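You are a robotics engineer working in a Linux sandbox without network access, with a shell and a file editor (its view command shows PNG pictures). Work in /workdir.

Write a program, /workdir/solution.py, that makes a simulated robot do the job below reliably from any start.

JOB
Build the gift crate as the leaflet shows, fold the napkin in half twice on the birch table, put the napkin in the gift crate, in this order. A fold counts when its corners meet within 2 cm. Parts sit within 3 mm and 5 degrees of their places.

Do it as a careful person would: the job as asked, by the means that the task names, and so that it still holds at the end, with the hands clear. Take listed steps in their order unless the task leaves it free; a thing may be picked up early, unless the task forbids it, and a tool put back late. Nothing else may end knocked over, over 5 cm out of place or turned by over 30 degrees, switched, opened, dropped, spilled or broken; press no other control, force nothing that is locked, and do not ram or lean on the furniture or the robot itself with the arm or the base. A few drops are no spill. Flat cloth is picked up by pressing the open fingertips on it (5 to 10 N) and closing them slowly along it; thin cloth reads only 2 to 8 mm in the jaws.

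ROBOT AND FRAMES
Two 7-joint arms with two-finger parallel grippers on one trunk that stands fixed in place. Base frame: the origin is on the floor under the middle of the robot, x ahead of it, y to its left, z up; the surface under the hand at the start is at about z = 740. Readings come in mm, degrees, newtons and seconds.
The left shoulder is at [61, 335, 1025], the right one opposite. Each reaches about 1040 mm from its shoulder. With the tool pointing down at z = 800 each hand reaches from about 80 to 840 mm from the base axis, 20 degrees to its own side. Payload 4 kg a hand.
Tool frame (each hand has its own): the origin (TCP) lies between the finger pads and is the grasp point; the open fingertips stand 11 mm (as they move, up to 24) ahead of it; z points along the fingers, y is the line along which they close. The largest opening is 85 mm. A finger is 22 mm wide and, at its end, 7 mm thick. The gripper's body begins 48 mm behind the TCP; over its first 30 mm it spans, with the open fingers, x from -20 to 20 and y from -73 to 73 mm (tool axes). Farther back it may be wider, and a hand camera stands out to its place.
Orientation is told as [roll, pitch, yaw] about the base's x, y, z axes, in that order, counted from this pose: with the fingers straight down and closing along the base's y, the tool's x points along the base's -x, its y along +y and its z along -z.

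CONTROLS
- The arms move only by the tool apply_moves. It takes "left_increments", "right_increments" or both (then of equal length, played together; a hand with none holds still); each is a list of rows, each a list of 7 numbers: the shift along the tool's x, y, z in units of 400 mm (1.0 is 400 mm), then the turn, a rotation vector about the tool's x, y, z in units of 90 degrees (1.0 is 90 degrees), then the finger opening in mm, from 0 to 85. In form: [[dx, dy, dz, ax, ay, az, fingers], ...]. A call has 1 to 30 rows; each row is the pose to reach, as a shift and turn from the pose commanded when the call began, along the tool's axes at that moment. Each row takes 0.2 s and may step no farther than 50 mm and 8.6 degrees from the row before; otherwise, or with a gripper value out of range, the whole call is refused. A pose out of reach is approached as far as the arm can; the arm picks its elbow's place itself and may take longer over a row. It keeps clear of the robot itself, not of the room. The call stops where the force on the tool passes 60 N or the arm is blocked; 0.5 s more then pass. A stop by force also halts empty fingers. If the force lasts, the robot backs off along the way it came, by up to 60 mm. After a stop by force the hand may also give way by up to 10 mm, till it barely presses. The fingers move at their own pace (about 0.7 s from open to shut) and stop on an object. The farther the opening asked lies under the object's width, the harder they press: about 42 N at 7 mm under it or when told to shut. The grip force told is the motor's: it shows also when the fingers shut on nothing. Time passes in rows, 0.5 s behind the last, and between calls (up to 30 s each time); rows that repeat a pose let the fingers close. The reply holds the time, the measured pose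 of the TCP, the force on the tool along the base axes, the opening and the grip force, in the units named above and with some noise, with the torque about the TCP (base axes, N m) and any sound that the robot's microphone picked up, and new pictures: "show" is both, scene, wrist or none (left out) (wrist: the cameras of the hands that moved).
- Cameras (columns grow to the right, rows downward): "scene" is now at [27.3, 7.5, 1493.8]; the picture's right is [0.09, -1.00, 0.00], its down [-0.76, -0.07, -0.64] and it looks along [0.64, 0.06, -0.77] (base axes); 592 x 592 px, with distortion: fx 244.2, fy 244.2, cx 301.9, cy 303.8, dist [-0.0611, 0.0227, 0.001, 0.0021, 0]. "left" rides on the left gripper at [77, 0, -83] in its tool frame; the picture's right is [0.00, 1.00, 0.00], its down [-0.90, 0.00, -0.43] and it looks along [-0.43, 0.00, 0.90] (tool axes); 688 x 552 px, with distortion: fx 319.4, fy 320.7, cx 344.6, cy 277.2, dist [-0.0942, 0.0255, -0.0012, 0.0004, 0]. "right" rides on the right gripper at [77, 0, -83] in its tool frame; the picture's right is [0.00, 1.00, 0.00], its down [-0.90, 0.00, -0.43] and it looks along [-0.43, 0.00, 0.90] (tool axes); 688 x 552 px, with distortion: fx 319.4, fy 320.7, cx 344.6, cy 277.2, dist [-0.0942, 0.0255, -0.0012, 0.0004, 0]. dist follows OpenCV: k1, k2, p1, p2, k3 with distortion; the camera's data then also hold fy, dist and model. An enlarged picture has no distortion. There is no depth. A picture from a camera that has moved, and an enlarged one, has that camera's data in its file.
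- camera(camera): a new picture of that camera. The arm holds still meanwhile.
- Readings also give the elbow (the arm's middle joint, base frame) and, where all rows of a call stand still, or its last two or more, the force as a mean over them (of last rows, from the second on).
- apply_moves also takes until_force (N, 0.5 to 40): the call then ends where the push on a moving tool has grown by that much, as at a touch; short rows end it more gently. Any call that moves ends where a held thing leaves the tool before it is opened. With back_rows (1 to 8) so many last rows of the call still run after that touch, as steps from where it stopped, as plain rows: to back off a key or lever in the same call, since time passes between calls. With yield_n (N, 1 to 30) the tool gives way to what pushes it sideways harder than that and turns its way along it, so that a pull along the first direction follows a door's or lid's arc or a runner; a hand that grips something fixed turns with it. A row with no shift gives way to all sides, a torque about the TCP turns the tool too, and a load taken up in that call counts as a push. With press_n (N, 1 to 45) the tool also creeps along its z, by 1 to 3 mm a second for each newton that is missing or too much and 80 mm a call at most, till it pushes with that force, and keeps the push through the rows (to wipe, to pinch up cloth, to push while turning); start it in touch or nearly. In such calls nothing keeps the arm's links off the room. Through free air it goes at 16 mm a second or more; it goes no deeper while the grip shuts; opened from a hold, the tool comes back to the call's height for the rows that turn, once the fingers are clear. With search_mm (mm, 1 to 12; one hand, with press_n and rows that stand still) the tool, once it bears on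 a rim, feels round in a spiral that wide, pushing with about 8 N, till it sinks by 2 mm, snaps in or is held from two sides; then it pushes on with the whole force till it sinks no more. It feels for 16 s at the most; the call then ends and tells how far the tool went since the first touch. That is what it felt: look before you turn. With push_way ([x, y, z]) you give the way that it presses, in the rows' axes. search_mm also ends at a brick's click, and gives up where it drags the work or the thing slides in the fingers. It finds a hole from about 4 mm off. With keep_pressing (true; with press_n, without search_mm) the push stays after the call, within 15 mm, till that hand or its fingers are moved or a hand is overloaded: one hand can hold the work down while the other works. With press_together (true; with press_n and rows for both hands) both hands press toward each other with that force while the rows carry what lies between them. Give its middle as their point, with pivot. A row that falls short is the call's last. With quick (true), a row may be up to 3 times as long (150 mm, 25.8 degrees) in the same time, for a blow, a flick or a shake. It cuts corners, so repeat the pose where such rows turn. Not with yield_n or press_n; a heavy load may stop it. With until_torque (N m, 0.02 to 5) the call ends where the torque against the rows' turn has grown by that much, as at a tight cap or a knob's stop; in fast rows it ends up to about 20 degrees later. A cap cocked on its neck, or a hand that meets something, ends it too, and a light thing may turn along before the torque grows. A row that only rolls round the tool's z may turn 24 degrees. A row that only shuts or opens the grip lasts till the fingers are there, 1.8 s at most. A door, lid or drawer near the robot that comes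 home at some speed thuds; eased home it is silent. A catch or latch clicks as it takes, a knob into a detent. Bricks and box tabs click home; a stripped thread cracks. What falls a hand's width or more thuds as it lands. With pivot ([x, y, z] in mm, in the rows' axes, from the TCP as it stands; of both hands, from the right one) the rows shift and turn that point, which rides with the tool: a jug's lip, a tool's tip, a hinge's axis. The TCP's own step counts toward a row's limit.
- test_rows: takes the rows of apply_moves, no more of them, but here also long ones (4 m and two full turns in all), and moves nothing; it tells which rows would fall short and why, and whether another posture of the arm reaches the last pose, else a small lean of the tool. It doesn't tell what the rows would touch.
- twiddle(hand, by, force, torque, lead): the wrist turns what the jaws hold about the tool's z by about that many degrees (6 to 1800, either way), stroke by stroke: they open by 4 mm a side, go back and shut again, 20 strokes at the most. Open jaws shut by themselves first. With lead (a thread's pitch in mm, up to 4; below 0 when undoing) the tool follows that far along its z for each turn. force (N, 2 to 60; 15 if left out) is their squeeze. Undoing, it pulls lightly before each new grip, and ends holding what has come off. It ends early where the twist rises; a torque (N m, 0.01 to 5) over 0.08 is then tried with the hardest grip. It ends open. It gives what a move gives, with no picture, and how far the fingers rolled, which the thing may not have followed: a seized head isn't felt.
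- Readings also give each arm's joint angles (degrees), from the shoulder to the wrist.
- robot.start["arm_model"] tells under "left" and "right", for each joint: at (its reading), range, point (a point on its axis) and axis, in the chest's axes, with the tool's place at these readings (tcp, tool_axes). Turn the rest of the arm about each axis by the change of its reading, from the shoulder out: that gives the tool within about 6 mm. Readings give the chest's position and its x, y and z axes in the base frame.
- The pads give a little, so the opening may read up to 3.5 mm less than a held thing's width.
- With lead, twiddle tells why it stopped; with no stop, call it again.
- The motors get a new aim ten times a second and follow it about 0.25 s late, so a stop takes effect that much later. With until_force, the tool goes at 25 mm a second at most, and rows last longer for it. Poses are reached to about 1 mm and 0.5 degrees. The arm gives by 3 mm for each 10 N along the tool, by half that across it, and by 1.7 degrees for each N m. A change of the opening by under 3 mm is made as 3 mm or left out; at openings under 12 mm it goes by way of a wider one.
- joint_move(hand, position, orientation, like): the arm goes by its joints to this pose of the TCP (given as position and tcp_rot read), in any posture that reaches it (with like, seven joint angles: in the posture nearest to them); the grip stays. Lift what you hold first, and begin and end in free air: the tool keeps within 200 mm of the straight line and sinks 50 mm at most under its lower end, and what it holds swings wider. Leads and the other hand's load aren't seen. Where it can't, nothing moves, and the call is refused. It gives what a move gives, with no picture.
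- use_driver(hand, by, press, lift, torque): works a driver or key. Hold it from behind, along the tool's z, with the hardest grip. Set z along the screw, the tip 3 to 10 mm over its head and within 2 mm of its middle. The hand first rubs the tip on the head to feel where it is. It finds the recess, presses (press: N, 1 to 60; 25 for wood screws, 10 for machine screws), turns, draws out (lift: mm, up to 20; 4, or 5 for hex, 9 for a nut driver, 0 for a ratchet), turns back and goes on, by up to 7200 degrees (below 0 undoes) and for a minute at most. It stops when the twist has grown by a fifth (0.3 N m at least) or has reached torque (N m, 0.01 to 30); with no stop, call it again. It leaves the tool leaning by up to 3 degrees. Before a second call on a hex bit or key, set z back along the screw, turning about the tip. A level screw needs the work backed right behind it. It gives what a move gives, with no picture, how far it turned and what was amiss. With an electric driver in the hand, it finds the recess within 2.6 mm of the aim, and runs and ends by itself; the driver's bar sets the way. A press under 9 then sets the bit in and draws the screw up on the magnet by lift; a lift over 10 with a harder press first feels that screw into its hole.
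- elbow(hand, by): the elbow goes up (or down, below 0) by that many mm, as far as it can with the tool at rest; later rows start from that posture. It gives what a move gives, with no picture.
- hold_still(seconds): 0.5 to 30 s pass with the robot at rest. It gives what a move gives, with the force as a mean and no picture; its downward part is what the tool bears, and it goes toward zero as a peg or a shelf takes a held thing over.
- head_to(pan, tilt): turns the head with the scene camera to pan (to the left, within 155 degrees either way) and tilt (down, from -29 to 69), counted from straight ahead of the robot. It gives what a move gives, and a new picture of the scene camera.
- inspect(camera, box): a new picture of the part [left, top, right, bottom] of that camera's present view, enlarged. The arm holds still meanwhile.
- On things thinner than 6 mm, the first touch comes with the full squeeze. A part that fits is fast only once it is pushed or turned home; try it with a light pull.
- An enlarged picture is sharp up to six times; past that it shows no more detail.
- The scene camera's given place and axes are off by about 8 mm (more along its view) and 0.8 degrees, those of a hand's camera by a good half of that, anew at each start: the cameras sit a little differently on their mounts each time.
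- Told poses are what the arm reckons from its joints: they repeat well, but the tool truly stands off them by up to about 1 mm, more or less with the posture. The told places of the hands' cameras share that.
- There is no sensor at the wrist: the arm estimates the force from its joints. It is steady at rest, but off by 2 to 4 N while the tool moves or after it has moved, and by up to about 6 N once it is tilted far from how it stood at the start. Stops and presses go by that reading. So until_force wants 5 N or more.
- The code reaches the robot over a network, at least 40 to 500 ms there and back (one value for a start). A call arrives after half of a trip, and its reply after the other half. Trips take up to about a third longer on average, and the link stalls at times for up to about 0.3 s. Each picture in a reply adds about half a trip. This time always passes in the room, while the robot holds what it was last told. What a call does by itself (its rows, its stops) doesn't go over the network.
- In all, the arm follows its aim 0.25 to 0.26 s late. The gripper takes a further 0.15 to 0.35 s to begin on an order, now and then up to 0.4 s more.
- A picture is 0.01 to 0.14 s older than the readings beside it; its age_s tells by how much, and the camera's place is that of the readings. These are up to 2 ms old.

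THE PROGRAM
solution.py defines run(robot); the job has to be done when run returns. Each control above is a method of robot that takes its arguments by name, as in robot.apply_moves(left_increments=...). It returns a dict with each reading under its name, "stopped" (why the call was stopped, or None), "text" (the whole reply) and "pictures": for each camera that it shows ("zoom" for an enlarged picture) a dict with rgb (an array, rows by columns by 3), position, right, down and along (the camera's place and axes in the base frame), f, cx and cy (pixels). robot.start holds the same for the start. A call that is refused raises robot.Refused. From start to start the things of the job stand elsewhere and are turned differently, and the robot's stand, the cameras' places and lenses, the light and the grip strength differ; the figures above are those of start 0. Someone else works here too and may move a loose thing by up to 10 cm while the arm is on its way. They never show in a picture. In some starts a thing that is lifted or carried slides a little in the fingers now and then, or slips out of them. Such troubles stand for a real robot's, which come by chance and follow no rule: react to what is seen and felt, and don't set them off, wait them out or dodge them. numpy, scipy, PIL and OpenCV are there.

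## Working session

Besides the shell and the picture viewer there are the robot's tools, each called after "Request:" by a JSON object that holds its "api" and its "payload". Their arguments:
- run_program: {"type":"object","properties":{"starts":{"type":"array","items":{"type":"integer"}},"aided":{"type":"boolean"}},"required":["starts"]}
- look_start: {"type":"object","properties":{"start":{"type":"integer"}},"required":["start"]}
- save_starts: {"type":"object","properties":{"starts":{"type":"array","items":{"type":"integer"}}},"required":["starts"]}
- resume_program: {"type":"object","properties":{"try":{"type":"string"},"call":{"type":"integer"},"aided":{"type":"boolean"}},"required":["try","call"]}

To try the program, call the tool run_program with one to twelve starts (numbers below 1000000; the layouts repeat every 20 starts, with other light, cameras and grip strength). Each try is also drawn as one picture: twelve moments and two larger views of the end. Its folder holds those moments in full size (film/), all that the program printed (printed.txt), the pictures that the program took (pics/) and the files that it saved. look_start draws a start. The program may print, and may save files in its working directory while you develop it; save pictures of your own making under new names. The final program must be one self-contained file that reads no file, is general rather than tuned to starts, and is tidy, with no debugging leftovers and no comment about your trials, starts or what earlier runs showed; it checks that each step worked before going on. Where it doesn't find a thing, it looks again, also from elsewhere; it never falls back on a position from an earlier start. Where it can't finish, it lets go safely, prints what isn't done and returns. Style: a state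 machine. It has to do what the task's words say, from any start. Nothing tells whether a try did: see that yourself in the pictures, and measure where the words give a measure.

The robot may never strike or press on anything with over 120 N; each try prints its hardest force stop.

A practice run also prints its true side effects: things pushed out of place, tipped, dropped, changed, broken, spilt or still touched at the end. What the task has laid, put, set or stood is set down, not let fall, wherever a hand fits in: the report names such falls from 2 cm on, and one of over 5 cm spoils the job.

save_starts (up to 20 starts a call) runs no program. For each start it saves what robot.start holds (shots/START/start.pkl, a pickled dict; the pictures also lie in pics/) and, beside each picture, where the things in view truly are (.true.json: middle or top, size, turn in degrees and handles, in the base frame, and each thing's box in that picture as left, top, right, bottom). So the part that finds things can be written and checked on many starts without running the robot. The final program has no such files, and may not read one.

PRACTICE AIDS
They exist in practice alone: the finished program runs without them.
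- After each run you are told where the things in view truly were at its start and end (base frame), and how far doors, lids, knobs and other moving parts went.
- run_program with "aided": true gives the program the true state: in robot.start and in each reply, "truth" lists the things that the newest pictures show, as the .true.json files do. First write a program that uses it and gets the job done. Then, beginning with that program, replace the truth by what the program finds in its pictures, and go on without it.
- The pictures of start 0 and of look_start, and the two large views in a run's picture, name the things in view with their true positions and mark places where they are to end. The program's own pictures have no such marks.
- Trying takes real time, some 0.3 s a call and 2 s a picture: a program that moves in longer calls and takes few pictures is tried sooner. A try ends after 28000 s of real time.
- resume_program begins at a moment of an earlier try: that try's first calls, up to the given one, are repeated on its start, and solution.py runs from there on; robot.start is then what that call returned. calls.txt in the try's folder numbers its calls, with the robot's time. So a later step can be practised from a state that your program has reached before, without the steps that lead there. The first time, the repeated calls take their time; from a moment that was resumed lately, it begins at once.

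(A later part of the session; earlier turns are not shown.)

```bash
cd /workdir; ls; ls runs | tail -15; wc -l src/* dev/*.py; bash dev/s2 97 "VAR|HALF|plough|QUARTER|down|IN|int|TROU" 100
```

```text
dev
keep
pics
runs
shots
solution.py
src
start0
v
096_start172
096_start174
096_start176
097_start143
097_start160
097_start161
097_start162
097_start166
097_start167
097_start169
097_start170
097_start171
097_start172
097_start174
097_start176
   358 src/a_core.py
   218 src/b_slats.py
   232 src/c_crate.py
   150 src/d_cloth.py
   332 src/f_build.py
   362 src/g_fold.py
   116 src/z_run.py
    49 dev/base.py
    17 dev/e1.py
     5 dev/e10.py
    18 dev/e11.py
    26 dev/e12.py
    15 dev/e13.py
    15 dev/e14.py
    25 dev/e15.py
    14 dev/e16.py
    17 dev/e17.py
     7 dev/e18.py
    21 dev/e19.py
    23 dev/e2.py
    14 dev/e20.py
    16 dev/e21.py
    40 dev/e22.py
    15 dev/e23.py
    36 dev/e24.py
    74 dev/e25.py
    65 dev/e26.py
   204 dev/e27.py
    72 dev/e28.py
    30 dev/e29.py
    17 dev/e3.py
    47 dev/e30.py
    32 dev/e31.py
   105 dev/e32.py
    45 dev/e33.py
   120 dev/e34.py
     9 dev/e34a.py
     8 dev/e35a.py
     3 dev/e36a.py
     3 dev/e37a.py
     7 dev/e38a.py
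    10 dev/e4.py
     3 dev/e40a.py
     3 dev/e41.py
    13 dev/e42.py
    22 dev/e43.py
     7 dev/e44.py
     3 dev/e45.py
     3 dev/e46.py
    11 dev/e47.py
     7 dev/e48.py
     5 dev/e49.py
    25 dev/e5.py
    10 dev/e50.py
     8 dev/e51.py
     9 dev/e52.py
    15 dev/e6.py
     8 dev/e7.py
    15 dev/e8.py
    10 dev/e9.py
   337 dev/evar.py
    11 dev/lastpics.py
     1 dev/layouts.py
   201 dev/lib26.py
    69 dev/lib28.py
    57 dev/lib30.py
    28 dev/lib31.py
    72 dev/lib34.py
    33 dev/lib38.py
    23 dev/lib40.py
    19 dev/lib50.py
   274 dev/lib51.py
    13 dev/m.py
   118 dev/nap.py
     1 dev/none.py
    12 dev/o2.py
    55 dev/off.py
    12 dev/ortho.py
    16 dev/ov.py
    28 dev/plan_all.py
     6 dev/t1.py
    21 dev/t10.py
     8 dev/t11.py
     8 dev/t12.py
     7 dev/t13.py
     8 dev/t14.py
    12 dev/t15.py
    13 dev/t16.py
     9 dev/t2.py
    28 dev/t3.py
    15 dev/t4.py
     8 dev/t5.py
     7 dev/t6.py
    10 dev/t7.py
    12 dev/t8.py
    10 dev/t9.py
    57 dev/util.py
  4788 total
097_start143
VAR 3 3
HALF T[346,405|325,92|334,100|371,417] all=328 [493 234 743] [344 243 743]
pl [3.2,4.4] T[348,401|326,97|335,104|374,414] all=321 -6 None
down T[255,206|395,200|375,211|240,225] all=157
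QUARTER T[252,205|396,195|375,206|238,225] all=161
pl [2.8,4.4] T[268,200|397,197|377,206|247,223] all=152 -9 None
int an arm fell short
int t=282.6 left p=[418.9 12.4 823.5] rot=[6.9,-3.6,94.4] F=[1.3,-0.3,0.5] w=2.8 q=[31,43,-14,89,8,5
int t=282.6 right p=[313.9 25.5 857.3] rot=[5.1,-2.6,-85] F=[0.7,0.4,1.1] w=3.2 q=[43,32,-23,105,24,
int []
int []
097_start160
VAR 0 0
HALF T[379,460|373,144|379,146|378,460] all=316 [1 0] [-6 -2]
pl [2,4.1] T[379,460|377,173|382,173|378,460] all=287
QUARTER T[378,464|375,457,757|472,340,752|379,461] all=156
pl [2.8,4.8] T[383,464|379,452,757|469,337,751|383,460] all=154 0 None
down T[402,28,753|422,18,767|422,21,768|402,22,752] all=26
IN T[403,28,753|421,17,767|421,19,768|403,23,752] all=25 [453 -53 751] -12
097_start161
VAR 1 1
HALF T[327,496|319,179|322,176|324,494] all=320 [475 336 743] [327 337 743]
pl [2,2.5] T[333,493|325,184|328,181|330,490] all=312 -6 None
down T[252,217|310,183|178,364|203,351] all=224
QUARTER T[251,218|310,183|178,364|203,351] all=224
pl [2,3.1] T[267,211|334,188|183,361|214,350,745] all=230 -8 None
down T[326,49,752|286,-43,752|408,118,755|430,94,760] all=202
IN T[327,53,752|280,-39,752|408,118,755|430,94,759] all=203 [400 -20 751] 17
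097_start162
VAR 2 2
HALF T[327,489|320,173|326,170|327,486] all=319 [0 3] [-6 3]
pl [4.1,2.7] T[327,489|324,196|333,196|327,486] all=293
QUARTER T[323,489|326,490,757|334,481,756|324,487] all=20
pl [4.1,2.4] T[332,489|333,484,757|339,477,757|333,486] all=20 -5 None
down T[362,55,754|348,30,767|346,25,767|361,50,752] all=36
IN T[362,55,754|348,31,767|347,25,767|361,51,753] all=36 [412 -24 751] -12
097_start166
VAR 6 4
HALF T[330,397|317,81|326,78|328,390] all=319 [2 7] [-9 3]
pl [4,3.3] T[330,397|325,97|330,105|328,390] all=300
QUARTER T[329,400|327,402,757|331,383,755|329,392] all=21
pl [4,2.3] T[325,389|321,385,758|326,371,755|326,382] all=22 -9 None
down T[313,-95,754|303,-101,767|302,-125,769|314,-103,752] all=35
IN T[313,-95,753|304,-100,767|302,-124,768|314,-103,752] all=34 [ 388 -170 751] -20
097_start167
VAR 7 5
HALF T[330,397|316,81|322,74|325,390] all=323 [477 231 743] [328 236 743]
pl [1.9,2.3] T[337,393|322,91|327,84|335,387] all=309 -9 None
down T[250,213|312,186|187,366|204,361] all=219
QUARTER T[249,212|310,184|189,367|205,360] all=219
pl [2.7,3] T[257,215|326,190|197,373|213,365] all=224 -3 None
int an arm fell short
int t=333.4 left p=[486.9 -30.5 842.5] rot=[6.7,-1.9,68.1] F=[-1.9,0.6,-0.2] w=2.7 q=[20,57,-45,68,3
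int t=333.4 right p=[380.7 4.4 872.3] rot=[6.4,-2.3,-111.5] F=[2.9,0,-0.5] w=3 q=[38,34,-20,98,22,53
int []
int []
097_start169
VAR 9 6
HALF T[376,398|368,79|375,76|375,388] all=322 [ 1 10] [-7 3]
pl [2.3,3.6] T[374,396|378,99|383,103|375,388] all=297
QUARTER T[372,397|381,389,756|473,231,762|374,389] all=195
pl [2.3,3.3] T[368,385|377,377,757|477,235,764|371,378] all=187 -5 None
down T[368,-115,752|372,-162,767|475,-274,783|377,-120,752] all=194
IN T[369,-115,752|372,-161,767|457,-276,771|377,-120,752] all=184 [ 464 -178 751] -6
097_start170
VAR 10 7
HALF T[328,398|321,80|328,75|325,388] all=323 [479 232 743] [332 236 743]
pl [2.1,1.1] T[336,398|334,85|337,79|334,389] all=319 -6 None
int stopped in row 3 right hand: the held thing left the tool; the commanded pose is now the measure
int t=273.1 left p=[462.4 237.6 789.8] rot=[4.1,8.3,88.7] F=[1,0,-0.4] w=2.1 q=[1,38,-7,109,-7,37,90
int t=273.1 right p=[348.1 236.1 789.8] rot=[4.6,-0.1,-91.2] F=[-0.2,0.4,0.5] w=1.5 q=[55,59,-23,62,
int ['stopped in row 3 right hand: the held thing left the tool; the commanded pose is now the measu
int ['stopped in row 3 right hand: the held thing left the tool; the commanded pose is now the measu
097_start171
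VAR 11 8
HALF T[376,394|369,76|377,73|375,388] all=321 [1 6] [-8 3]
pl [1.6,1.2] T[376,394|372,101|379,96|375,388] all=298
QUARTER T[373,395|491,236,757|497,232,758|373,388] all=206
pl [3.6,4.8] T[379,396|485,231,754|491,224,754|378,388] all=206 -2 None
down T[405,-88,752|485,-270,764|477,-283,763|402,-100,752] all=208
IN T[406,-87,752|481,-270,764|477,-282,766|402,-99,752] all=208 [ 453 -188 751] -4
097_start172
VAR 12 9
HALF T[379,394|370,79|376,77|376,390] all=317 [530 231 743] [382 234 743]
pl [1.9,1.9] T[385,393|369,87|376,81|386,387] all=312 -7 None
int an arm fell short
int t=249.6 left p=[226.8 351.6 939.1] rot=[3.3,10,-178.8] F=[1.7,-5.1,0.8] w=1.9 q=[-17,-19,2,144,-
int t=249.6 right p=[254.6 241.6 955] rot=[5,2.7,0.2] F=[-0.1,3.4,-1.2] w=1.9 q=[49,49,-46,62,30,77,
int []
int []
097_start174
VAR 14 10
HALF T[426,401|421,84|427,77|424,393] all=324 [2 8] [-6 7]
pl [2.3,1.6] T[425,399|431,103,769|439,94|424,393] all=305
QUARTER T[425,403|430,408,745|433,387,759|425,395] all=25
pl [4.7,2.3] T[425,401|424,397,745|430,379,759|425,393] all=29 -3 None
down T[429,-138,753|430,-143,756|438,-158,769|431,-138,752] all=27
IN T[429,-136,752|430,-140,757|435,-158,769|431,-138,752] all=28 [ 502 -185 751] 10
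097_start176
VAR 16 11
HALF T[329,397|320,79|326,75|326,389] all=322 [478 233 743] [330 236 743]
pl [1.7,1.7] T[324,382|321,92|329,81|329,386] all=305 -8 None
int an arm fell short
int t=258.4 left p=[179.3 353.7 943.1] rot=[4.7,2.3,-178.9] F=[2.2,-1.8,0.6] w=1.7 q=[-3,-22,14,143,
int t=258.4 right p=[204.9 241.9 953.9] rot=[4.2,2.5,0.7] F=[-1,1.2,-2.1] w=1.7 q=[52,48,-48,65,32,7
int []
int []
```

```bash
cd /workdir; cat src/a_core.py
```

```text
"""Builds the gift crate, folds the napkin twice on the table and lays it in the crate.

Lengths are in mm and angles in degrees, in the base frame unless said otherwise.
"""
import collections
import itertools

import cv2
import numpy as np
from scipy import ndimage, optimize, stats
from scipy.spatial.transform import Rotation

UP = np.array([0.0, 0.0, 1.0])
TOOL_DOWN = np.diag([-1.0, 1.0, -1.0])
USUAL_CAST = np.array([0.05, -0.1])     # the tints of white, until a camera's own are measured


class Trouble(Exception):
    """The job cannot be carried on."""


class Interrupted(Exception):
    """A move through free air was stopped: the hand met something or lost what it held."""


# ---------------------------------------------------------------- geometry

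def unit(v):
    v = np.asarray(v, float)
    return v / np.linalg.norm(v, axis=-1, keepdims=True)


def dist(a, b):
    return float(np.linalg.norm(np.asarray(a, float) - np.asarray(b, float)))


def heading(yaw):
    return np.array([np.cos(np.radians(yaw)), np.sin(np.radians(yaw)), 0.0])


def yaw_of(v):
    return float(np.degrees(np.arctan2(v[1], v[0])))


def nearest_turn(angle, to, period=360.0):
    """The angle, give or take whole periods, that lies nearest to another."""
    return to + (angle - to + period / 2) % period - period / 2


def at_height(p, z):
    return np.array([p[0], p[1], z], float)


def turn(axis, angle):
    return Rotation.from_rotvec(unit(axis) * angle, degrees=True).as_matrix()


def tool_axes(yaw, lean=0.0):
    """Fingers down and turned by yaw; a lean above 0 tips the hand toward its camera's side."""
    return turn(UP, yaw) @ turn([0, 1, 0], -lean) @ TOOL_DOWN


def fingertip_reach(opening):
    """How far the fingertips stand ahead of the TCP."""
    return float(np.interp(opening, [0, 14, 26, 40, 60, 85], [24.0, 24.4, 23.9, 22.4, 18.8, 11.0]))


# ---------------------------------------------------------------- pictures

class View:
    """A picture with its camera, set right by the mount's error (shift, rotation vector) and the colour cast."""

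    def __init__(self, picture, mount=np.zeros(6), cast=USUAL_CAST):
        self.picture, self.cast = picture, cast
        self.rgb = np.asarray(picture["rgb"])
        self.height, self.width = self.rgb.shape[:2]
        self.set_mount(mount)
        self.focal = np.array([picture["f"], picture.get("fy", picture["f"])], float)
        self.centre = np.array([picture["cx"], picture["cy"]], float) - 0.5
        self.distortion = np.array(picture.get("dist", np.zeros(5)), float)
        self.smooth = cv2.GaussianBlur(self.rgb.astype(np.float32), (0, 0), 0.8)

    def set_mount(self, mount):
        told = np.column_stack([self.picture[k] for k in ("right", "down", "along")])
        self.position = np.asarray(self.picture["position"], float) + told @ mount[:3]
        self.axes = told @ Rotation.from_rotvec(mount[3:], degrees=True).as_matrix()

    def _distort(self, x, y):
        k1, k2, p1, p2, k3 = self.distortion
        r2 = x * x + y * y
        gain = 1 + r2 * (k1 + r2 * (k2 + r2 * k3))
        return (x * gain + 2 * p1 * x * y + p2 * (r2 + 2 * x * x),
                y * gain + p1 * (r2 + 2 * y * y) + 2 * p2 * x * y)

    def project(self, points):
        local = (np.asarray(points, float) - self.position) @ self.axes
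        depth = np.maximum(local[..., 2], 1.0)
        x, y = self._distort(np.clip(local[..., 0] / depth, -9, 9), np.clip(local[..., 1] / depth, -9, 9))
        return np.stack([x, y], -1) * self.focal + self.centre

    def ray(self, pixels):
        seen = (np.asarray(pixels, float) - self.centre) / self.focal
        ideal = seen.copy()
        for _ in range(12):
            ideal += seen - np.stack(self._distort(ideal[..., 0], ideal[..., 1]), -1)
        return unit(np.concatenate([ideal, np.ones_like(ideal[..., :1])], -1) @ self.axes.T)

    def on_level(self, pixels, z):
        rays = self.ray(pixels)
        return self.position + rays * ((z - self.position[2]) / rays[..., 2:])

    def shows(self, points, margin=2):
        px = self.project(points)
        return ((px[..., 0] >= margin) & (px[..., 0] < self.width - margin)
                & (px[..., 1] >= margin) & (px[..., 1] < self.height - margin))

    def mm_per_pixel(self, point):
        return dist(point, self.position) / self.focal[0]

    def colours(self, points):
        return sample(self.smooth, self.project(points))

    def tints(self, points):
        """Red and blue against green, as log ratios: shade hardly changes them."""
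        colours = self.colours(points)
        red, green, blue = np.moveaxis(np.log(colours + 8.0), -1, 0)
        cut_off = 0.12 * ramp(colours[..., 0], 235, 252) * ramp(red - green, 0.1, 0.25)
        return red - green + cut_off - self.cast[0], blue - green - self.cast[1]

    def outline_fit(self, points, tangents, shifts, faint):
        """How well (up to 1) a model outline lies on the picture's edges, for each shift in pixels.

        faint is the relative step in colour per pixel that counts as half an edge.
        """
        pixels = self.project(points)
        along = unit(self.project(points + 0.1 * tangents) - pixels)
        at = pixels + shifts[..., None, :]
        level = np.linalg.norm(sample(self.smooth, at), axis=-1) + 20
        edge, clutter = (np.linalg.norm(sample(self.smooth, at + d / 2) - sample(self.smooth, at - d / 2), axis=-1)
                         for d in (along[:, ::-1] * [1, -1], along))
        return ((edge - clutter) / (edge + clutter + faint * level)).mean(-1)


def square_of_shifts(span, step):
    steps = np.arange(-span, span + step / 2, step)
    return np.stack(np.meshgrid(steps, steps, indexing="ij"), -1)


def sample(image, pixels):
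    shape = pixels.shape[:-1]
    flat = pixels.astype(np.float32).reshape(-1, 2)
    flat = np.pad(flat, ((0, -len(flat) % 1024), (0, 0))).reshape(-1, 1024, 2)
    found = cv2.remap(image, flat, None, cv2.INTER_LINEAR, borderMode=cv2.BORDER_REPLICATE)
    return found.reshape(-1, *image.shape[2:])[:int(np.prod(shape))].reshape(*shape, *image.shape[2:])


def ramp(values, zero, one):
    return np.clip((values - zero) / (one - zero), 0, 1)


class Grid:
    """A level raster in space: rows run along x, columns along y."""

    def __init__(self, low, high, z, step):
        self.low, self.z, self.step = np.array(low[:2], float), z, step
        x, y = np.meshgrid(np.arange(low[0], high[0], step), np.arange(low[1], high[1], step), indexing="ij")
        self.points = np.stack([x, y, np.full_like(x, z, dtype=float)], -1)
        self.shape = x.shape

    def point(self, cells):
        xy = self.low + np.asarray(cells, float) * self.step
        return np.concatenate([xy, np.full_like(xy[..., :1], self.z)], -1)

    def cell(self, points):
        return (np.asarray(points, float)[..., :2] - self.low) / self.step

    def read(self, image, points):
        return ndimage.map_coordinates(image, np.moveaxis(self.cell(points), -1, 0), order=1)


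def peak(scores):
    """Place of the highest score in a 2D array, between its cells."""
    best = np.array(np.unravel_index(np.argmax(scores), scores.shape))
    place = best.astype(float)
    for axis, step in enumerate(np.eye(2, dtype=int)):
        if 0 < best[axis] < scores.shape[axis] - 1:
            a, b, c = (scores[tuple(best + k * step)] for k in (-1, 0, 1))
            place[axis] += 0.5 * (a - c) / min(a - 2 * b + c, -1e-9)
    return place


# ---------------------------------------------------------------- arms

class Hand:
    """One arm with its gripper and camera. A pose is a pair: the TCP's position and the tool's axes."""

    def __init__(self, robot, side):
        self.robot, self.side = robot, side
        self.sign = 1 if side == "left" else -1
        self.shoulder = np.array(robot.start["arm_model"][side]["point"][1]) + robot.start["chest position"]
        self.mount, self.cast = np.zeros(6), USUAL_CAST
        self.note(robot.start)
        self.opening = min(self.width, 85.0)

    def note(self, reply):
        self.position = np.array(reply[self.side + "_position"], float)
        self.axes = Rotation.from_euler("xyz", reply[self.side + "_tcp_rot"], degrees=True).as_matrix() @ TOOL_DOWN
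        self.width = reply[self.side + "_grip_width"]
        self.joints = reply[self.side + "_joint angles"]
        self.stopped = reply["stopped"]
        self.reply = reply

    @property
    def pose(self):
        return self.position, self.axes

    @property
    def tip(self):
        return self.position + self.axes[:, 2] * fingertip_reach(self.opening)

    def wrist_yaw(self, axes):
        """Yaw, counted within the range that this arm's wrist turns through."""
        return nearest_turn(yaw_of(axes[:, 1]) - 90, 140 * self.sign)

    def reaches(self, position, axes):
        wrist = position - 309.5 * axes[:, 2]
        bend = self.sign * (self.wrist_yaw(axes) - yaw_of(wrist - self.shoulder))
        return 256 < dist(wrist, self.shoulder) < 720 and 5 < bend < 325

    def within_reach(self, point, axes, ahead=24.0):
        """The pose with this point so far ahead of the TCP, leaning and turned as far as the arm needs it."""
        bend = self.sign * (self.wrist_yaw(axes) - yaw_of(point - self.shoulder))
        axes = turn(UP, self.sign * (np.clip(bend, 8, 322) - bend)) @ axes
        hinge = np.cross(UP, self.shoulder - point)
        for lean in sorted(np.arange(-55, 56), key=abs):
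            leaning = turn(hinge, lean) @ axes
            if 265 < dist(point - (309.5 + ahead) * leaning[:, 2], self.shoulder) < 712:
                return point - ahead * leaning[:, 2], leaning
        raise Trouble("the napkin is out of reach")

    def over_shoulder_zone(self, position, axes):
        """The pose, raised if the arm cannot fold so far."""
        wrist = position - 309.5 * axes[:, 2] - self.shoulder
        if np.linalg.norm(wrist) < 255:
            position = position + UP * (np.sqrt(255 ** 2 - wrist[0] ** 2 - wrist[1] ** 2) - wrist[2])
        return position, axes

    def way(self, start, end):
        """The straight way between two poses, as a function of its share, and the angle turned on it."""
        spin = self.wrist_yaw(end[1]) - self.wrist_yaw(start[1])
        rest = Rotation.from_matrix(start[1].T @ turn(UP, -spin) @ end[1]).as_rotvec(degrees=True)

        def pose_at(share):
            return (start[0] + (end[0] - start[0]) * share,
                    turn(UP, spin * share) @ start[1] @ Rotation.from_rotvec(rest * share, degrees=True).as_matrix())

        return pose_at, abs(spin) + np.linalg.norm(rest)

    def path(self, stops, step=40.0, swing=8.0):
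        """Poses along straight ways from here through the stops; the wrist turns as its range allows."""
        poses = [self.pose]
        for stop in stops:
            pose_at, angle = self.way(poses[-1], stop)
            count = int(np.ceil(max(dist(stop[0], poses[-1][0]) / step, angle / swing) - 1e-3))
            poses += [pose_at(share) for share in np.linspace(0, 1, count + 1)[1:]]
        return poses[1:] or poses

    def row(self, pose):
        shift = self.axes.T @ (pose[0] - self.position) / 400
        spin = Rotation.from_matrix(self.axes.T @ pose[1]).as_rotvec(degrees=True) / 90
        return [float(v) for v in (*shift, *spin, self.opening)]

    def command(self, poses, **options):
        self.note(self.robot.apply_moves(**{self.side + "_increments": [self.row(pose) for pose in poses]}, **options))

    def go(self, *stops, opening=None, step=40.0):
        """Through free air by way of the stops."""
        if opening is not None:
            self.opening = opening
        poses = [self.over_shoulder_zone(*pose) for pose in self.path(stops, step)]
        while poses:
            chunk, poses = poses[:14], poses[14:]
            self.command(self.path(chunk, 49.0, 8.5)[:30])
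            if self.stopped:
                raise Interrupted(self.stopped)
            if dist(self.position, chunk[-1][0]) > 12 or dist(self.axes, chunk[-1][1]) > 0.15:
                raise Interrupted("the arm fell short")

    def feel(self, position, axes, force=6.0, step=2.5):
        """Slowly toward a pose, until the hand meets something. Tells whether it did."""
        self.command(self.path([(position, axes)], max(step, dist(position, self.position) / 30)), until_force=force)
        return bool(self.stopped)

    def settle(self, position, axes):
        """Small corrections until the pose is met closely."""
        for _ in range(4):
            off = np.degrees(Rotation.from_matrix(self.axes.T @ axes).magnitude())
            if dist(self.position[:2], position[:2]) + 1.8 * off < 0.7 and abs(self.position[2] - position[2]) < 1.5:
                break
            self.go((position, axes))

    def rise(self, z, step=40.0):
        if self.position[2] < z - 3:
            self.go((at_height(self.position, z), self.axes), step=step)

    def grip(self, opening):
        self.opening = opening
        self.command([self.pose] * 3)

    def take_posture(self, position, yaw):
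        """Goes to a pose with the elbow up and out, and the wrist's range centred as planned."""
        bearing = yaw_of(position - self.shoulder) * self.sign
        like = [-bearing - 20, 25, -30, 95, 15, 62, float(np.clip(165 + bearing - self.sign * yaw, -170, 170))]
        self.note(self.robot.joint_move(hand=self.side, position=[float(v) for v in position],
                                        orientation=[0.0, 0.0, float(nearest_turn(yaw, 0))], like=like))

    def look(self):
        return View(_seen(self.robot.camera(camera=self.side))["pictures"][self.side], self.mount, self.cast)

    def look_closer(self, view, points, margin):
        """An enlarged picture round the points, with a margin in pixels."""
        pixels, size = view.project(points), np.array([view.width, view.height], float)
        low, high = pixels.min(0) - margin, pixels.max(0) + margin
        half = size / 2 * np.clip(((high - low) / size).max(), 1 / 6, 1)
        middle = np.clip((low + high) / 2, half, size - half)
        box = [int(round(v)) for v in (*(middle - half), *(middle + half))]
        return View(self.robot.inspect(camera=self.side, box=box)["pictures"]["zoom"], self.mount, self.cast)


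def command_all(poses, **options):
    """Plays the poses of one or both hands, given by hand, in one call."""
    robot = next(iter(poses)).robot
    reply = robot.apply_moves(**{hand.side + "_increments": [hand.row(pose) for pose in own]
                                 for hand, own in poses.items()}, **options)
    for hand in poses:
        hand.note(reply)
    return reply["stopped"]


def go_together(hands, stops, step):
    """Moves the hands in step; each stop holds a pose for each of them."""
    stops = list(stops)
    while stops:
        poses, last = {hand: [] for hand in hands}, [hand.pose for hand in hands]
        while stops:
            ways = [hand.way(start, end) for hand, start, end in zip(hands, last, stops[0])]
            count = int(np.ceil(max(max(dist(start[0], end[0]) / step, angle / 7, 0.1)
                                    for start, end, (_, angle) in zip(last, stops[0], ways))))
            shares = np.linspace(0, 1, count + 1)[1:31 - len(poses[hands[0]])]
            for hand, (pose_at, _) in zip(hands, ways):
                poses[hand] += [pose_at(share) for share in shares]
            if len(shares) < count:
                break
            last = stops.pop(0)
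        if command_all(poses):
            raise Interrupted(hands[0].stopped)
        if any(dist(hand.position, poses[hand][-1][0]) > 12 for hand in hands):
            raise Interrupted("an arm fell short")
```

```bash
cd /workdir; cat src/g_fold.py; cat src/z_run.py
```

```text
# ---------------------------------------------------------------- folding the napkin

LEAST_PINCH = 1.2       # the jaws read at least this much with cloth between them
SPREAD_SIDE = 284.0     # the square to whose corners the fingertips draw the napkin

# Ways for both hands to pinch cloth, closing across the line between them: the opening, the press,
# and each hand's turn from that line and its lean, which keep the wrists and the cameras apart.
Pinch = collections.namedtuple("Pinch", "opening press turns leans")
ONE_LAYER = Pinch(33.0, 7, (0, -180), (0, 0))
TWO_LAYERS = Pinch(60.0, 9, (180, 0), (2, 6))
FOUR_LAYERS = Pinch(54.0, 7, (180, -180), (14, -8))


def gap_between(first, second):
    """The least room between two hands at these poses."""
    a, b = (position + HAND_BALLS[:, :3] @ axes.T for position, axes in (first, second))
    return float((np.linalg.norm(a[:, None] - b, axis=-1) - HAND_BALLS[:, 3] - HAND_BALLS[:, 3:]).min())


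class Carry:
    """Both hands with cloth between their fingertips.

    A stop is their middle, then the yaw of the line from the right one to the left, and their span.
    """

    def __init__(self, left, right):
        self.hands = (left, right)
        self.stop = np.hstack([(left.tip + right.tip) / 2, yaw_of(left.tip - right.tip), dist(left.tip[:2], right.tip[:2])])
        self.own_axes = [turn(UP, -self.yaw) @ hand.axes for hand in self.hands]

    @property
    def middle(self):
        return self.stop[:3]

    @property
    def yaw(self):
        return self.stop[3]

    @property
    def span(self):
        return self.stop[4]

    def poses(self, stop):
        yaw, span = stop[3:]
        return [hand.within_reach(stop[:3] + heading(yaw) * hand.sign * span / 2, turn(UP, yaw) @ axes)
                for hand, axes in zip(self.hands, self.own_axes)]

    def go(self, *stops, step=12.0):
        """Through the stops; what a stop leaves out stays as it was."""
        poses = []
        for middle, *rest in stops:
            stop = np.array([*middle, *rest, *self.stop[3 + len(rest):]])
            count = int(max(dist(stop[:3], self.middle) / 45, abs(stop[3] - self.yaw) / 10)) + 1
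            poses += [self.poses(between) for between in np.linspace(self.stop, stop, count + 1)[1:]]
            self.stop = stop
        go_together(self.hands, poses, step)
        dbg('carried', self.stop.round(), [h.width for h in self.hands], tc(self.hands[0].robot) if self.stop[2] > 800 else '')
        if min(hand.width for hand in self.hands) < LEAST_PINCH / 2:
            raise Interrupted("the napkin has left the fingers")


class Folder:
    """The states that fold the napkin and lay it in the crate. Each returns the state that follows."""

    def __init__(self, work):
        self.work, self.left, self.right = work, work.left, work.right
        self.hands = (self.left, self.right)
        self.near_edge = self.left_edge = None      # the table's
        self.lane = self.fold_lane = None           # the y at which the napkin is spread, and laid once folded
        self.tray = self.bundle = self.carry = None

    # -- seeing

    def over_table(self, x, y, height):
        return np.array([x, y, self.work.table_z + height])

    def from_edge(self, ahead, y, height):
        return self.over_table(self.near_edge + ahead, y, height)

    def travel(self, hand, pose, opening=None):
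        self.work.travel(hand, pose, self.work.table_z + CARRY_HEIGHT, opening)

    def park_right(self):
        self.travel(self.right, (self.over_table(400, self.work.crate.middle[1] - 60, 280), tool_axes(-90)), 60)

    def look_at(self, point, yaw, distance):
        self.travel(self.left, self.left.within_reach(point, tool_axes(yaw), distance), 85)
        return self.left.look()

    def cloth_in(self, view, height=2.0):
        work = self.work
        grid = Grid((self.near_edge - 30, work.crate.middle[1]), (self.near_edge + 600, self.left_edge + 30),
                    work.table_z + height, 1.0)
        return Cloth(view, grid, ~work.crate.covers(grid.points) & (work.stand.gap_to(grid.points) > 0))

    def survey(self, point, distance, height=2.0):
        """The napkin as the left hand sees it from above a place."""
        self.park_right()
        cloth = self.cloth_in(self.look_at(point - [0, 30, 0], 90, distance), height)
        dbg('survey', round(cloth.area), cloth.count, cloth.fields.shape[:2], cloth.middle.round(), round(cloth.yaw), round(cloth.size(cloth.ahead)), round(cloth.size(cloth.aside)), tl())
        return cloth

    # -- handling

    def on_table(self, hand, point, yaw, lean, opening):
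        """The pose with the open fingertips on the table; the hand leans otherwise than asked if the arm needs it."""
        for change in sorted(range(-30, 31, 2), key=abs):
            axes = tool_axes(yaw, lean + change)
            pose = (at_height(point, self.work.table_z) - axes[:, 2] * fingertip_reach(opening), axes)
            if hand.reaches(*pose):
                return pose
        raise Trouble("the napkin is out of reach")

    def hover(self, poses, opening):
        """Brings the hands over their poses, each from its own side."""
        room = max(0.0, 300 - (poses[0][0][1] - poses[1][0][1])) / 2
        dbg('hands gap', gap_between(*poses))
        for hand, (position, axes) in zip(self.hands, poses):
            beside = at_height(position, self.work.table_z + CARRY_HEIGHT) + [0, hand.sign * room, 0]
            self.travel(hand, hand.within_reach(beside, axes, 0), opening)
        go_together(self.hands, [[raised(pose, 60) for pose in poses]], 25)

    def touch_down(self, poses, height):
        go_together(self.hands, [[raised(pose, height) for pose in poses]], 20)
        for hand, pose in zip(self.hands, poses):
            hand.settle(*raised(pose, height))
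            hand.feel(*raised(pose, -8), 5)

    def pinch(self, cloth, points, kind, still=np.zeros(3)):
        """Presses the open fingertips on the cloth and shuts them along it in stages. Tells whether both hold it.

        The fingers on the side that still points to stay where they are.
        """
        yaw = yaw_of(points[0] - points[1])
        dbg('pinch at', np.round(points, 1)[:, :2].tolist())
        poses = [self.on_table(hand, point, yaw + own, lean, kind.opening)
                 for hand, point, own, lean in zip(self.hands, points, kind.turns, kind.leans)]
        self.hover(poses, kind.opening)
        if not cloth.still_shows_in(self.left.look()):
            self.withdraw()
            return False
        self.touch_down(poses, 14)
        widths = [kind.opening]
        for stage in (0.6, 0.27):
            widths += [*np.linspace(widths[-1], max(kind.opening * stage, 12), 6)[1:]]
            widths += widths[-1:] * 3
        rows = {hand.side + "_increments": [] for hand in self.hands}
        for hand, width in itertools.product(self.hands, widths + [12.0] + [0.0] * 5):
            hand.opening = width
            pose = (hand.position + still * (kind.opening - max(width, 5)) / 2, hand.axes)
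            rows[hand.side + "_increments"].append(hand.row(pose))
        reply = self.work.robot.apply_moves(**rows, press_n=kind.press)
        for hand in self.hands:
            hand.note(reply)
        dbg('pinch', [h.width for h in self.hands], tc(self.work.robot))
        self.carry = Carry(*self.hands)
        if min(hand.width for hand in self.hands) < LEAST_PINCH:
            self.let_go()
            return False
        return True

    def withdraw(self):
        """Both hands up, then apart."""
        up = [hand.tip + UP * max(0.0, self.work.table_z + 95 - hand.tip[2]) for hand in self.hands]
        room = np.array([0, max(0.0, 260 - (up[0][1] - up[1][1])) / 2, 0])
        go_together(self.hands, [[hand.within_reach(tip + room * hand.sign * share, hand.axes)
                                  for hand, tip in zip(self.hands, up)] for share in (0, 1)], 20)

    def let_go(self):
        for hand in self.hands:
            hand.opening = 36.0
        command_all({hand: [hand.pose] * 3 for hand in self.hands})
        self.withdraw()

    def draw_apart(self, starts, ends):
        """Presses the shut fingertips on two points of the cloth and slides them to others."""
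        axes = [tool_axes(150), tool_axes(-90)]
        starts, ends = ([hand.within_reach(at_height(point, self.work.table_z), own)
                         for hand, point, own in zip(self.hands, points, axes)] for points in (starts, ends))
        if gap_between(*starts) < 0:
            raise Trouble("the corners lie too close together")
        self.hover(starts, 0)
        self.touch_down(starts, 28)
        ways = [hand.way(start, end) for hand, start, end in zip(self.hands, starts, ends)]
        count = int(max(max(dist(start[0], end[0]) / 12, angle / 5)
                        for start, end, (_, angle) in zip(starts, ends, ways))) + 1
        for shares in np.array_split(np.linspace(0, 1, count + 1)[1:], count // 26 + 1):
            if command_all({hand: [raised(pose_at(share), hand.tip[2] - self.work.table_z) for share in shares]
                            for hand, (pose_at, _) in zip(self.hands, ways)}, press_n=5):
                raise Interrupted(self.left.stopped)
        dbg('dragged', [h.tip.round() for h in self.hands])
        self.withdraw()

    def spread_corners(self):
        """The corners of the square to which the napkin is drawn, clear of the tray: two near, two far."""
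        far = np.array([self.from_edge(318, self.lane + hand.sign * SPREAD_SIDE / 2, 0) for hand in self.hands])
        while self.tray.gap_to(np.linspace(*far, 30)).min() < 24:
            far[:, 0] -= 1
        return far - [SPREAD_SIDE, 0, 0], far

    # -- states: out of the tray

    def get_to_know(self):
        """Sets the left camera right by the crate's pegs, and finds the table's edges."""
        work, left = self.work, self.left
        mark(work.robot, 'built')
        self.travel(self.right, (self.over_table(400, work.crate.middle[1] - 330, 320), tool_axes(-90)), 60)
        left.take_posture(self.over_table(430, 300, 320), 90)
        views = [self.look_at(work.crate.middle + UP * PEG_HEIGHT, yaw, distance)
                 for yaw, distance in ((0, 140), (20, 330), (90, 230), (180, 130), (225, 310))]
        mount, fit = calibrate_on_pegs(views, work.crate)
        dbg('mount L', mount, fit)
        left.mount = mount
        inside = self.over_table(420, work.crate.middle[1] + 370, 0)
        view = self.look_at(inside, 90, 360)
        view.cast = left.cast = colour_cast(view, work.stand)
        dbg('cast', left.cast)
        self.near_edge = inside[0] - table_edge(view, inside, heading(180), 245)
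        inside = self.from_edge(170, inside[1] + 200, 0)
        self.left_edge = inside[1] + table_edge(view, inside, heading(90), 230)
        crate_end = work.crate.pegs()[:, 1].max() + 20
        self.lane = max(crate_end + 215, min(self.left_edge - 285, 335))
        self.fold_lane = max(crate_end + 185, 230)
        dbg('edges', self.near_edge, self.left_edge, self.lane)
        self.bundle = self.cloth_in(view, 25).middle
        return self.draw_out

    def draw_out(self):
        """Takes the bundle by a crest of its near edge and draws it out of the tray, toward the robot."""
        left = self.left
        view = self.look_at(at_height(self.bundle, self.work.table_z + TRAY_HEIGHT), 180, 200)
        cloth = self.cloth_in(view, 22)
        self.tray, fit = find_tray(view, at_height(cloth.middle, self.work.table_z + TRAY_HEIGHT), 25)
        ahead, aside = heading(self.tray.yaw), heading(self.tray.yaw + 90)
        dbg('tray', self.tray.middle, self.tray.yaw, fit, 'cloth', (cloth.middle - self.tray.middle) @ turn(UP, self.tray.yaw), cloth.yaw - self.tray.yaw, cloth.area)
        crest = self.tray.middle - ahead * 68 + aside * 14
        axes = tool_axes(self.tray.yaw + 180)
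        pose = left.within_reach(at_height(crest, self.work.table_z + 20), axes)
        self.travel(left, raised(pose, 70), 50)
        left.go(pose, step=12)
        left.opening = 0.0
        left.note(self.work.robot.apply_moves(left_increments=[[0.0] * 6 + [float(w)] for w in (42, 34, 26, 18, 0, 0, 0)]))
        dbg('snatch', left.width)
        tips = [self.over_table(*crest[:2], 45), self.over_table(*(crest - ahead * 70)[:2], 35),
                self.from_edge(40, self.lane, 25), self.from_edge(40, self.lane, 5)]
        left.go(*(left.within_reach(tip, axes) for tip in tips), step=15)
        left.grip(40)
        left.go(left.within_reach(left.tip + UP * 90, axes), step=18)
        return self.spread_near

    def spread_near(self):
        """Draws the two near corners apart; where room is short, they go over the table's edge."""
        cloth = self.survey(self.from_edge(180, self.lane + 30, 0), 330)
        ends = self.spread_corners()[0]
        overhang = max(0.0, self.near_edge + 22 - ends[0, 0])
        self.draw_apart([cloth.farthest(yaw, 15, cloth.farthest(yaw, 15)[0] + overhang) for yaw in (115, 235)],
                        ends + [overhang, 0, 0])
        return self.spread_far

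    def spread_far(self):
        """Draws the two far corners apart and away, which also rolls out what is tucked under at the near ones."""
        cloth = self.survey(self.from_edge(180, self.lane + 30, 0), 330)
        self.draw_apart([cloth.farthest(yaw, 15) for yaw in (45, -45)], self.spread_corners()[1])
        return self.pinch_middle

    # -- states: the folds

    def pinch_middle(self):
        """Pinches the open napkin at both ends of its middle line."""
        cloth = self.survey(self.from_edge(170, self.lane, 0), 300)
        mark(self.work.robot, 'flat')
        rows, columns = cloth.fields.shape[:2]
        hangs_over = cloth.border(cloth.middle, -cloth.ahead)[0] < self.near_edge + 12
        if columns != 8 or not 8 - hangs_over <= rows <= 8 or cloth.count < 46:
            return self.spread_near
        on_stripe = cloth.fields[-5:-3].mean(0)
        on_stripe = on_stripe[np.isfinite(on_stripe[:, 0])]
        if len(on_stripe) < 6:
            return self.spread_near
        to_hem = -cloth.ahead if hangs_over else cloth.to_hem(cloth.ahead)
        hem_beside, points = cloth.to_hem(cloth.aside), []
        for rough, outward in ((on_stripe[-1], cloth.aside), (on_stripe[0], -cloth.aside)):
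            middle = cloth.stripe(cloth.border(rough, outward) - outward * FIELD / 2, cloth.ahead) + to_hem * STRIPE / 2
            points.append(cloth.border(middle, outward) - outward * (17 - STRIPE * (hem_beside @ outward > 0)))
        return self.lay_half if self.pinch(cloth, points, ONE_LAYER) else self.pinch_middle

    def lay_half(self):
        """Lifts the napkin, so that it hangs in halves, and draws it over the table's edge onto the top."""
        carry = self.carry
        carry.go((carry.middle + UP * 20, carry.yaw, min(290, carry.span + 15)), (carry.middle + UP * 185,))
        carry.go((self.from_edge(-15, self.fold_lane, 185), 90), step=18)
        carry.go(*((self.from_edge(ahead, self.fold_lane, height),)
                   for ahead, height in ((-15, 60), (25, 25), (120, 14), (262, 6))))
        self.let_go()
        dbg('FOLDED 1')
        return self.pinch_half

    def pinch_half(self):
        """Pinches both layers of the half on its middle line, at the crease and at the hems."""
        cloth = self.survey(self.from_edge(190, self.fold_lane, 0), 260, 3)
        ahead, aside = cloth.ahead, cloth.aside
        if cloth.fields.shape[1] != 8 or cloth.count < 27:
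            raise Trouble("the half is untidy")
        rough = cloth.border(np.nanmean(cloth.fields[:, 3:5].mean(1), 0), ahead)
        shift = cloth.to_hem(aside) * STRIPE / 2
        at_crease, at_hem = (cloth.stripe(rough - ahead * back, aside) + shift for back in (18, HALF_SIDE - 30))
        at_crease = cloth.border(at_crease, ahead) - ahead * 11
        upper_hem = cloth.stripe(at_hem - ahead * 19 + aside * 15, ahead, 10) - aside * 15 - ahead * STRIPE / 2
        dbg('half', 'crease', at_crease + ahead * 11, 'upper', upper_hem, 'lower', cloth.border(at_hem, -ahead))
        mark(self.work.robot, 'half')
        return self.lay_quarter if self.pinch(cloth, [at_crease, upper_hem], TWO_LAYERS) else self.pinch_half

    def lay_quarter(self):
        """Lifts the half, so that it hangs in quarters, and sweeps it to the left while lowering it."""
        carry = self.carry
        carry.go((carry.middle + UP * 20, carry.yaw, carry.span + 2), (carry.middle + UP * 170,))
        carry.go(*((self.over_table(carry.middle[0], self.fold_lane + aside, height),) for aside, height
                   in ((-120, 170), (-115, 150), (-95, 120), (-65, 90), (-10, 35), (40, 20), (65, 6))))
        self.let_go()
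        dbg('FOLDED 2')
        return self.pinch_quarter

    # -- states: into the crate

    def pinch_quarter(self):
        """Shoves the last crease against the fingers that stand on the quarter, which pinches up all layers."""
        cloth = self.survey(self.carry.middle - [0, 75, 0], 200, 5)
        ahead, aside = cloth.ahead, cloth.aside
        inside = cloth.middle + aside * 50
        points = [cloth.border(cloth.border(inside, way) - way * inset, aside) + aside * (FOUR_LAYERS.opening / 2 - 42)
                  for way, inset in ((ahead, 18), (-ahead, 25))]
        mark(self.work.robot, 'quarter')
        return self.lay_in_crate if self.pinch(cloth, points, FOUR_LAYERS, -aside) else self.pinch_quarter

    def lay_in_crate(self):
        """Draws the hanging quarter over the crate's near wall and sets it down on the floor."""
        carry, crate = self.carry, self.work.crate
        yaw = nearest_turn(crate.yaw, 0, 90)

        def stop(ahead, height):
            return crate.middle + heading(yaw) * ahead + UP * height, yaw + 90

        inward = heading(carry.yaw - 90)
        carry.go((carry.middle + inward * 15 + UP * 50,), (carry.middle + inward * 80 + UP * 170,))
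        carry.go((at_height(carry.middle, crate.middle[2] + 205), 45), stop(-135, 205), step=18)
        carry.go(stop(-135, 130), stop(-96, 80), stop(0, 55), stop(38, 36), stop(50, 8))
        self.let_go()
        dbg('IN', tc(self.work.robot), crate.middle)
        return self.check_crate

    def check_crate(self):
        self.park_right()
        self.look_at(self.work.crate.middle, 0, 200)
        dbg('END', tl())
        return None

    def recover(self):
        dbg(st(self.left)); dbg(st(self.right))
        for h in self.hands: dbg('int',[l for l in h.reply['text'].split('\n') if 'row' in l]); h.look()
        raise Trouble("stopped")


# ---------------------------------------------------------------- the job

class Work:
    """The hands, and what is known of the table and the things on it."""

    def __init__(self, robot):
        self.robot = robot
        self.left, self.right = Hand(robot, "left"), Hand(robot, "right")
        self.table_z = 740.0
        self.stand = self.crate = None
        self.progress = "nothing is built"
        self.visits = collections.Counter()

    def note_progress(self, text):
        self.progress = text
        self.visits.clear()
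        dbg('==', text, self.right.reply['time_s'])

    def travel(self, hand, pose, lowest, opening=None, balls=HAND_BALLS):
        """To a pose, no lower than given on the way. Goes round the leaflet, and makes wide turns in the open."""
        start, end = ((at_height(p, max(p[2], lowest)), axes) for p, axes in (hand.pose, pose))
        spin = abs(hand.wrist_yaw(end[1]) - hand.wrist_yaw(start[1]))
        stops = [start, end]
        if dist(start[0][:2], end[0][:2]) < 5 and hand.position[2] > pose[0][2] and dist(start[1], end[1]) < 0.1:
            stops = []
        elif self.stand:
            if spin > 60 and min(dist(p[:2], hand.shoulder[:2]) for p in (start[0], end[0])) < 320:
                open_spot = self.stand.in_front(np.array([450.0, end[0][1], max(start[0][2], end[0][2])]))
                stops = [start, (open_spot, start[1]), (open_spot, end[1]), end]
            gaps = [self.stand.gap_to_hand(*way, balls) for way in [start] + hand.path(stops, 15)]
            if min(gaps) < min(20, gaps[0] - 2, gaps[-1] - 2):
                stops[1:1] = [(self.stand.in_front(start[0]), start[1])]
                stops[-1:-1] = [(self.stand.in_front(end[0]), end[1])]
        hand.go(*stops, pose, opening=opening)

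    def measure_crate(self, hand, view, guess, built, reach, pegs=(0, 1, 2, 3)):
        """Takes the crate's pose from its pegs, enlarging them if they are faint. Tells whether they showed."""
        crate, fits = fit_crate([view], guess, built, reach, pegs)
        dbg('crate', crate.middle, round(crate.yaw, 2), fits)
        if np.median(fits) < 0.3 or (len(pegs) == 2 and fits.min() < 0.3):
            zooms = [hand.look_closer(view, np.array([foot, foot + UP * PEG_HEIGHT]), 60)
                     for foot in guess.pegs()[list(pegs)]]
            crate, fits = fit_crate(zooms, guess, built, reach, pegs)
            dbg('crate zoom', crate.middle, round(crate.yaw, 2), fits)
            if np.sort(fits)[len(pegs) // 4] < 0.22:
                return False
        self.crate = crate
        return True

    def locate_crate(self, hand, built, views=()):
        """Measures the crate from above; where it is not as last seen, looks for it. Returns the last picture."""
        stations = itertools.chain(views, STATIONS[1:] + STATIONS[:1])
        guess, reach = self.crate, 4
        while True:
            if guess:
                yaw = nearest_turn(guess.yaw, hand.wrist_yaw(hand.axes), 90)
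                self.travel(hand, (guess.middle + UP * 180, tool_axes(yaw)), self.table_z + CARRY_HEIGHT,
                            min(hand.opening, SLAT_OPENING))
                view = hand.look()
                if self.measure_crate(hand, view, guess, built, reach):
                    return view
            view = next(stations, None)
            if view is None:
                raise Trouble("the crate was not found")
            if not isinstance(view, View):
                self.travel(hand, (np.array(view) + UP * self.table_z, tool_axes(-90)), self.table_z + CARRY_HEIGHT)
                view = hand.look()
            grid = Grid((200, -500), (720, 280), self.table_z + BASE_HEIGHT, 2.5)
            guess, fit = find_crate(view, grid, built, self.crate.yaw if self.crate else 0.0)
            dbg('find crate', guess.middle, guess.yaw, fit)
            guess, reach = (guess if fit > 0.25 else None), 10

    def make_ready(self):
        """Brings the left hand out of the way and the right arm into its working posture."""
        self.left.rise(1060)
        self.left.go((np.array([400, 420, 1080.0]), tool_axes(40)))
        self.right.rise(1060)
        self.right.take_posture(np.array([450, -380, 1060.0]), -90)
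        return Builder(self, Folder(self).get_to_know).get_to_know

    def recover(self):
        return self.make_ready

    def let_go_safely(self):
        """Sets down what the hands hold, opens them and lifts them."""
        holding = [hand for hand in (self.left, self.right) if hand.opening == 0 and hand.width > LEAST_PINCH]
        for hand in holding * 3:
            if not hand.stopped:
                hand.feel(hand.position - UP * np.clip(hand.tip[2] - self.table_z - 4, 0, 120), hand.axes)
        for hand in holding:
            hand.grip(SLAT_OPENING)
        for hand in (self.left, self.right):
            hand.command(hand.path([raised(hand.pose, max(0.0, self.table_z + 130 - hand.position[2]))], 20))


def run(robot):
    work = Work(robot)
    state = work.make_ready
    try:
        while state:
            work.visits[state.__name__] += 1
            if work.visits[state.__name__] > 8:
                raise Trouble(f"{state.__name__} keeps failing")
            try:
                dbg('-', state.__name__)
                state = state()
            except (Interrupted, robot.Refused) as why:
                dbg('INTERRUPTED', why, st(work.right))
                state = state.__self__.recover
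        print("The crate is built and the folded napkin lies in it.")
    except Trouble as trouble:
        dbg('TROUBLE', trouble)
        work.let_go_safely()
        print(f"Not finished: {trouble}; {work.progress}.")
```

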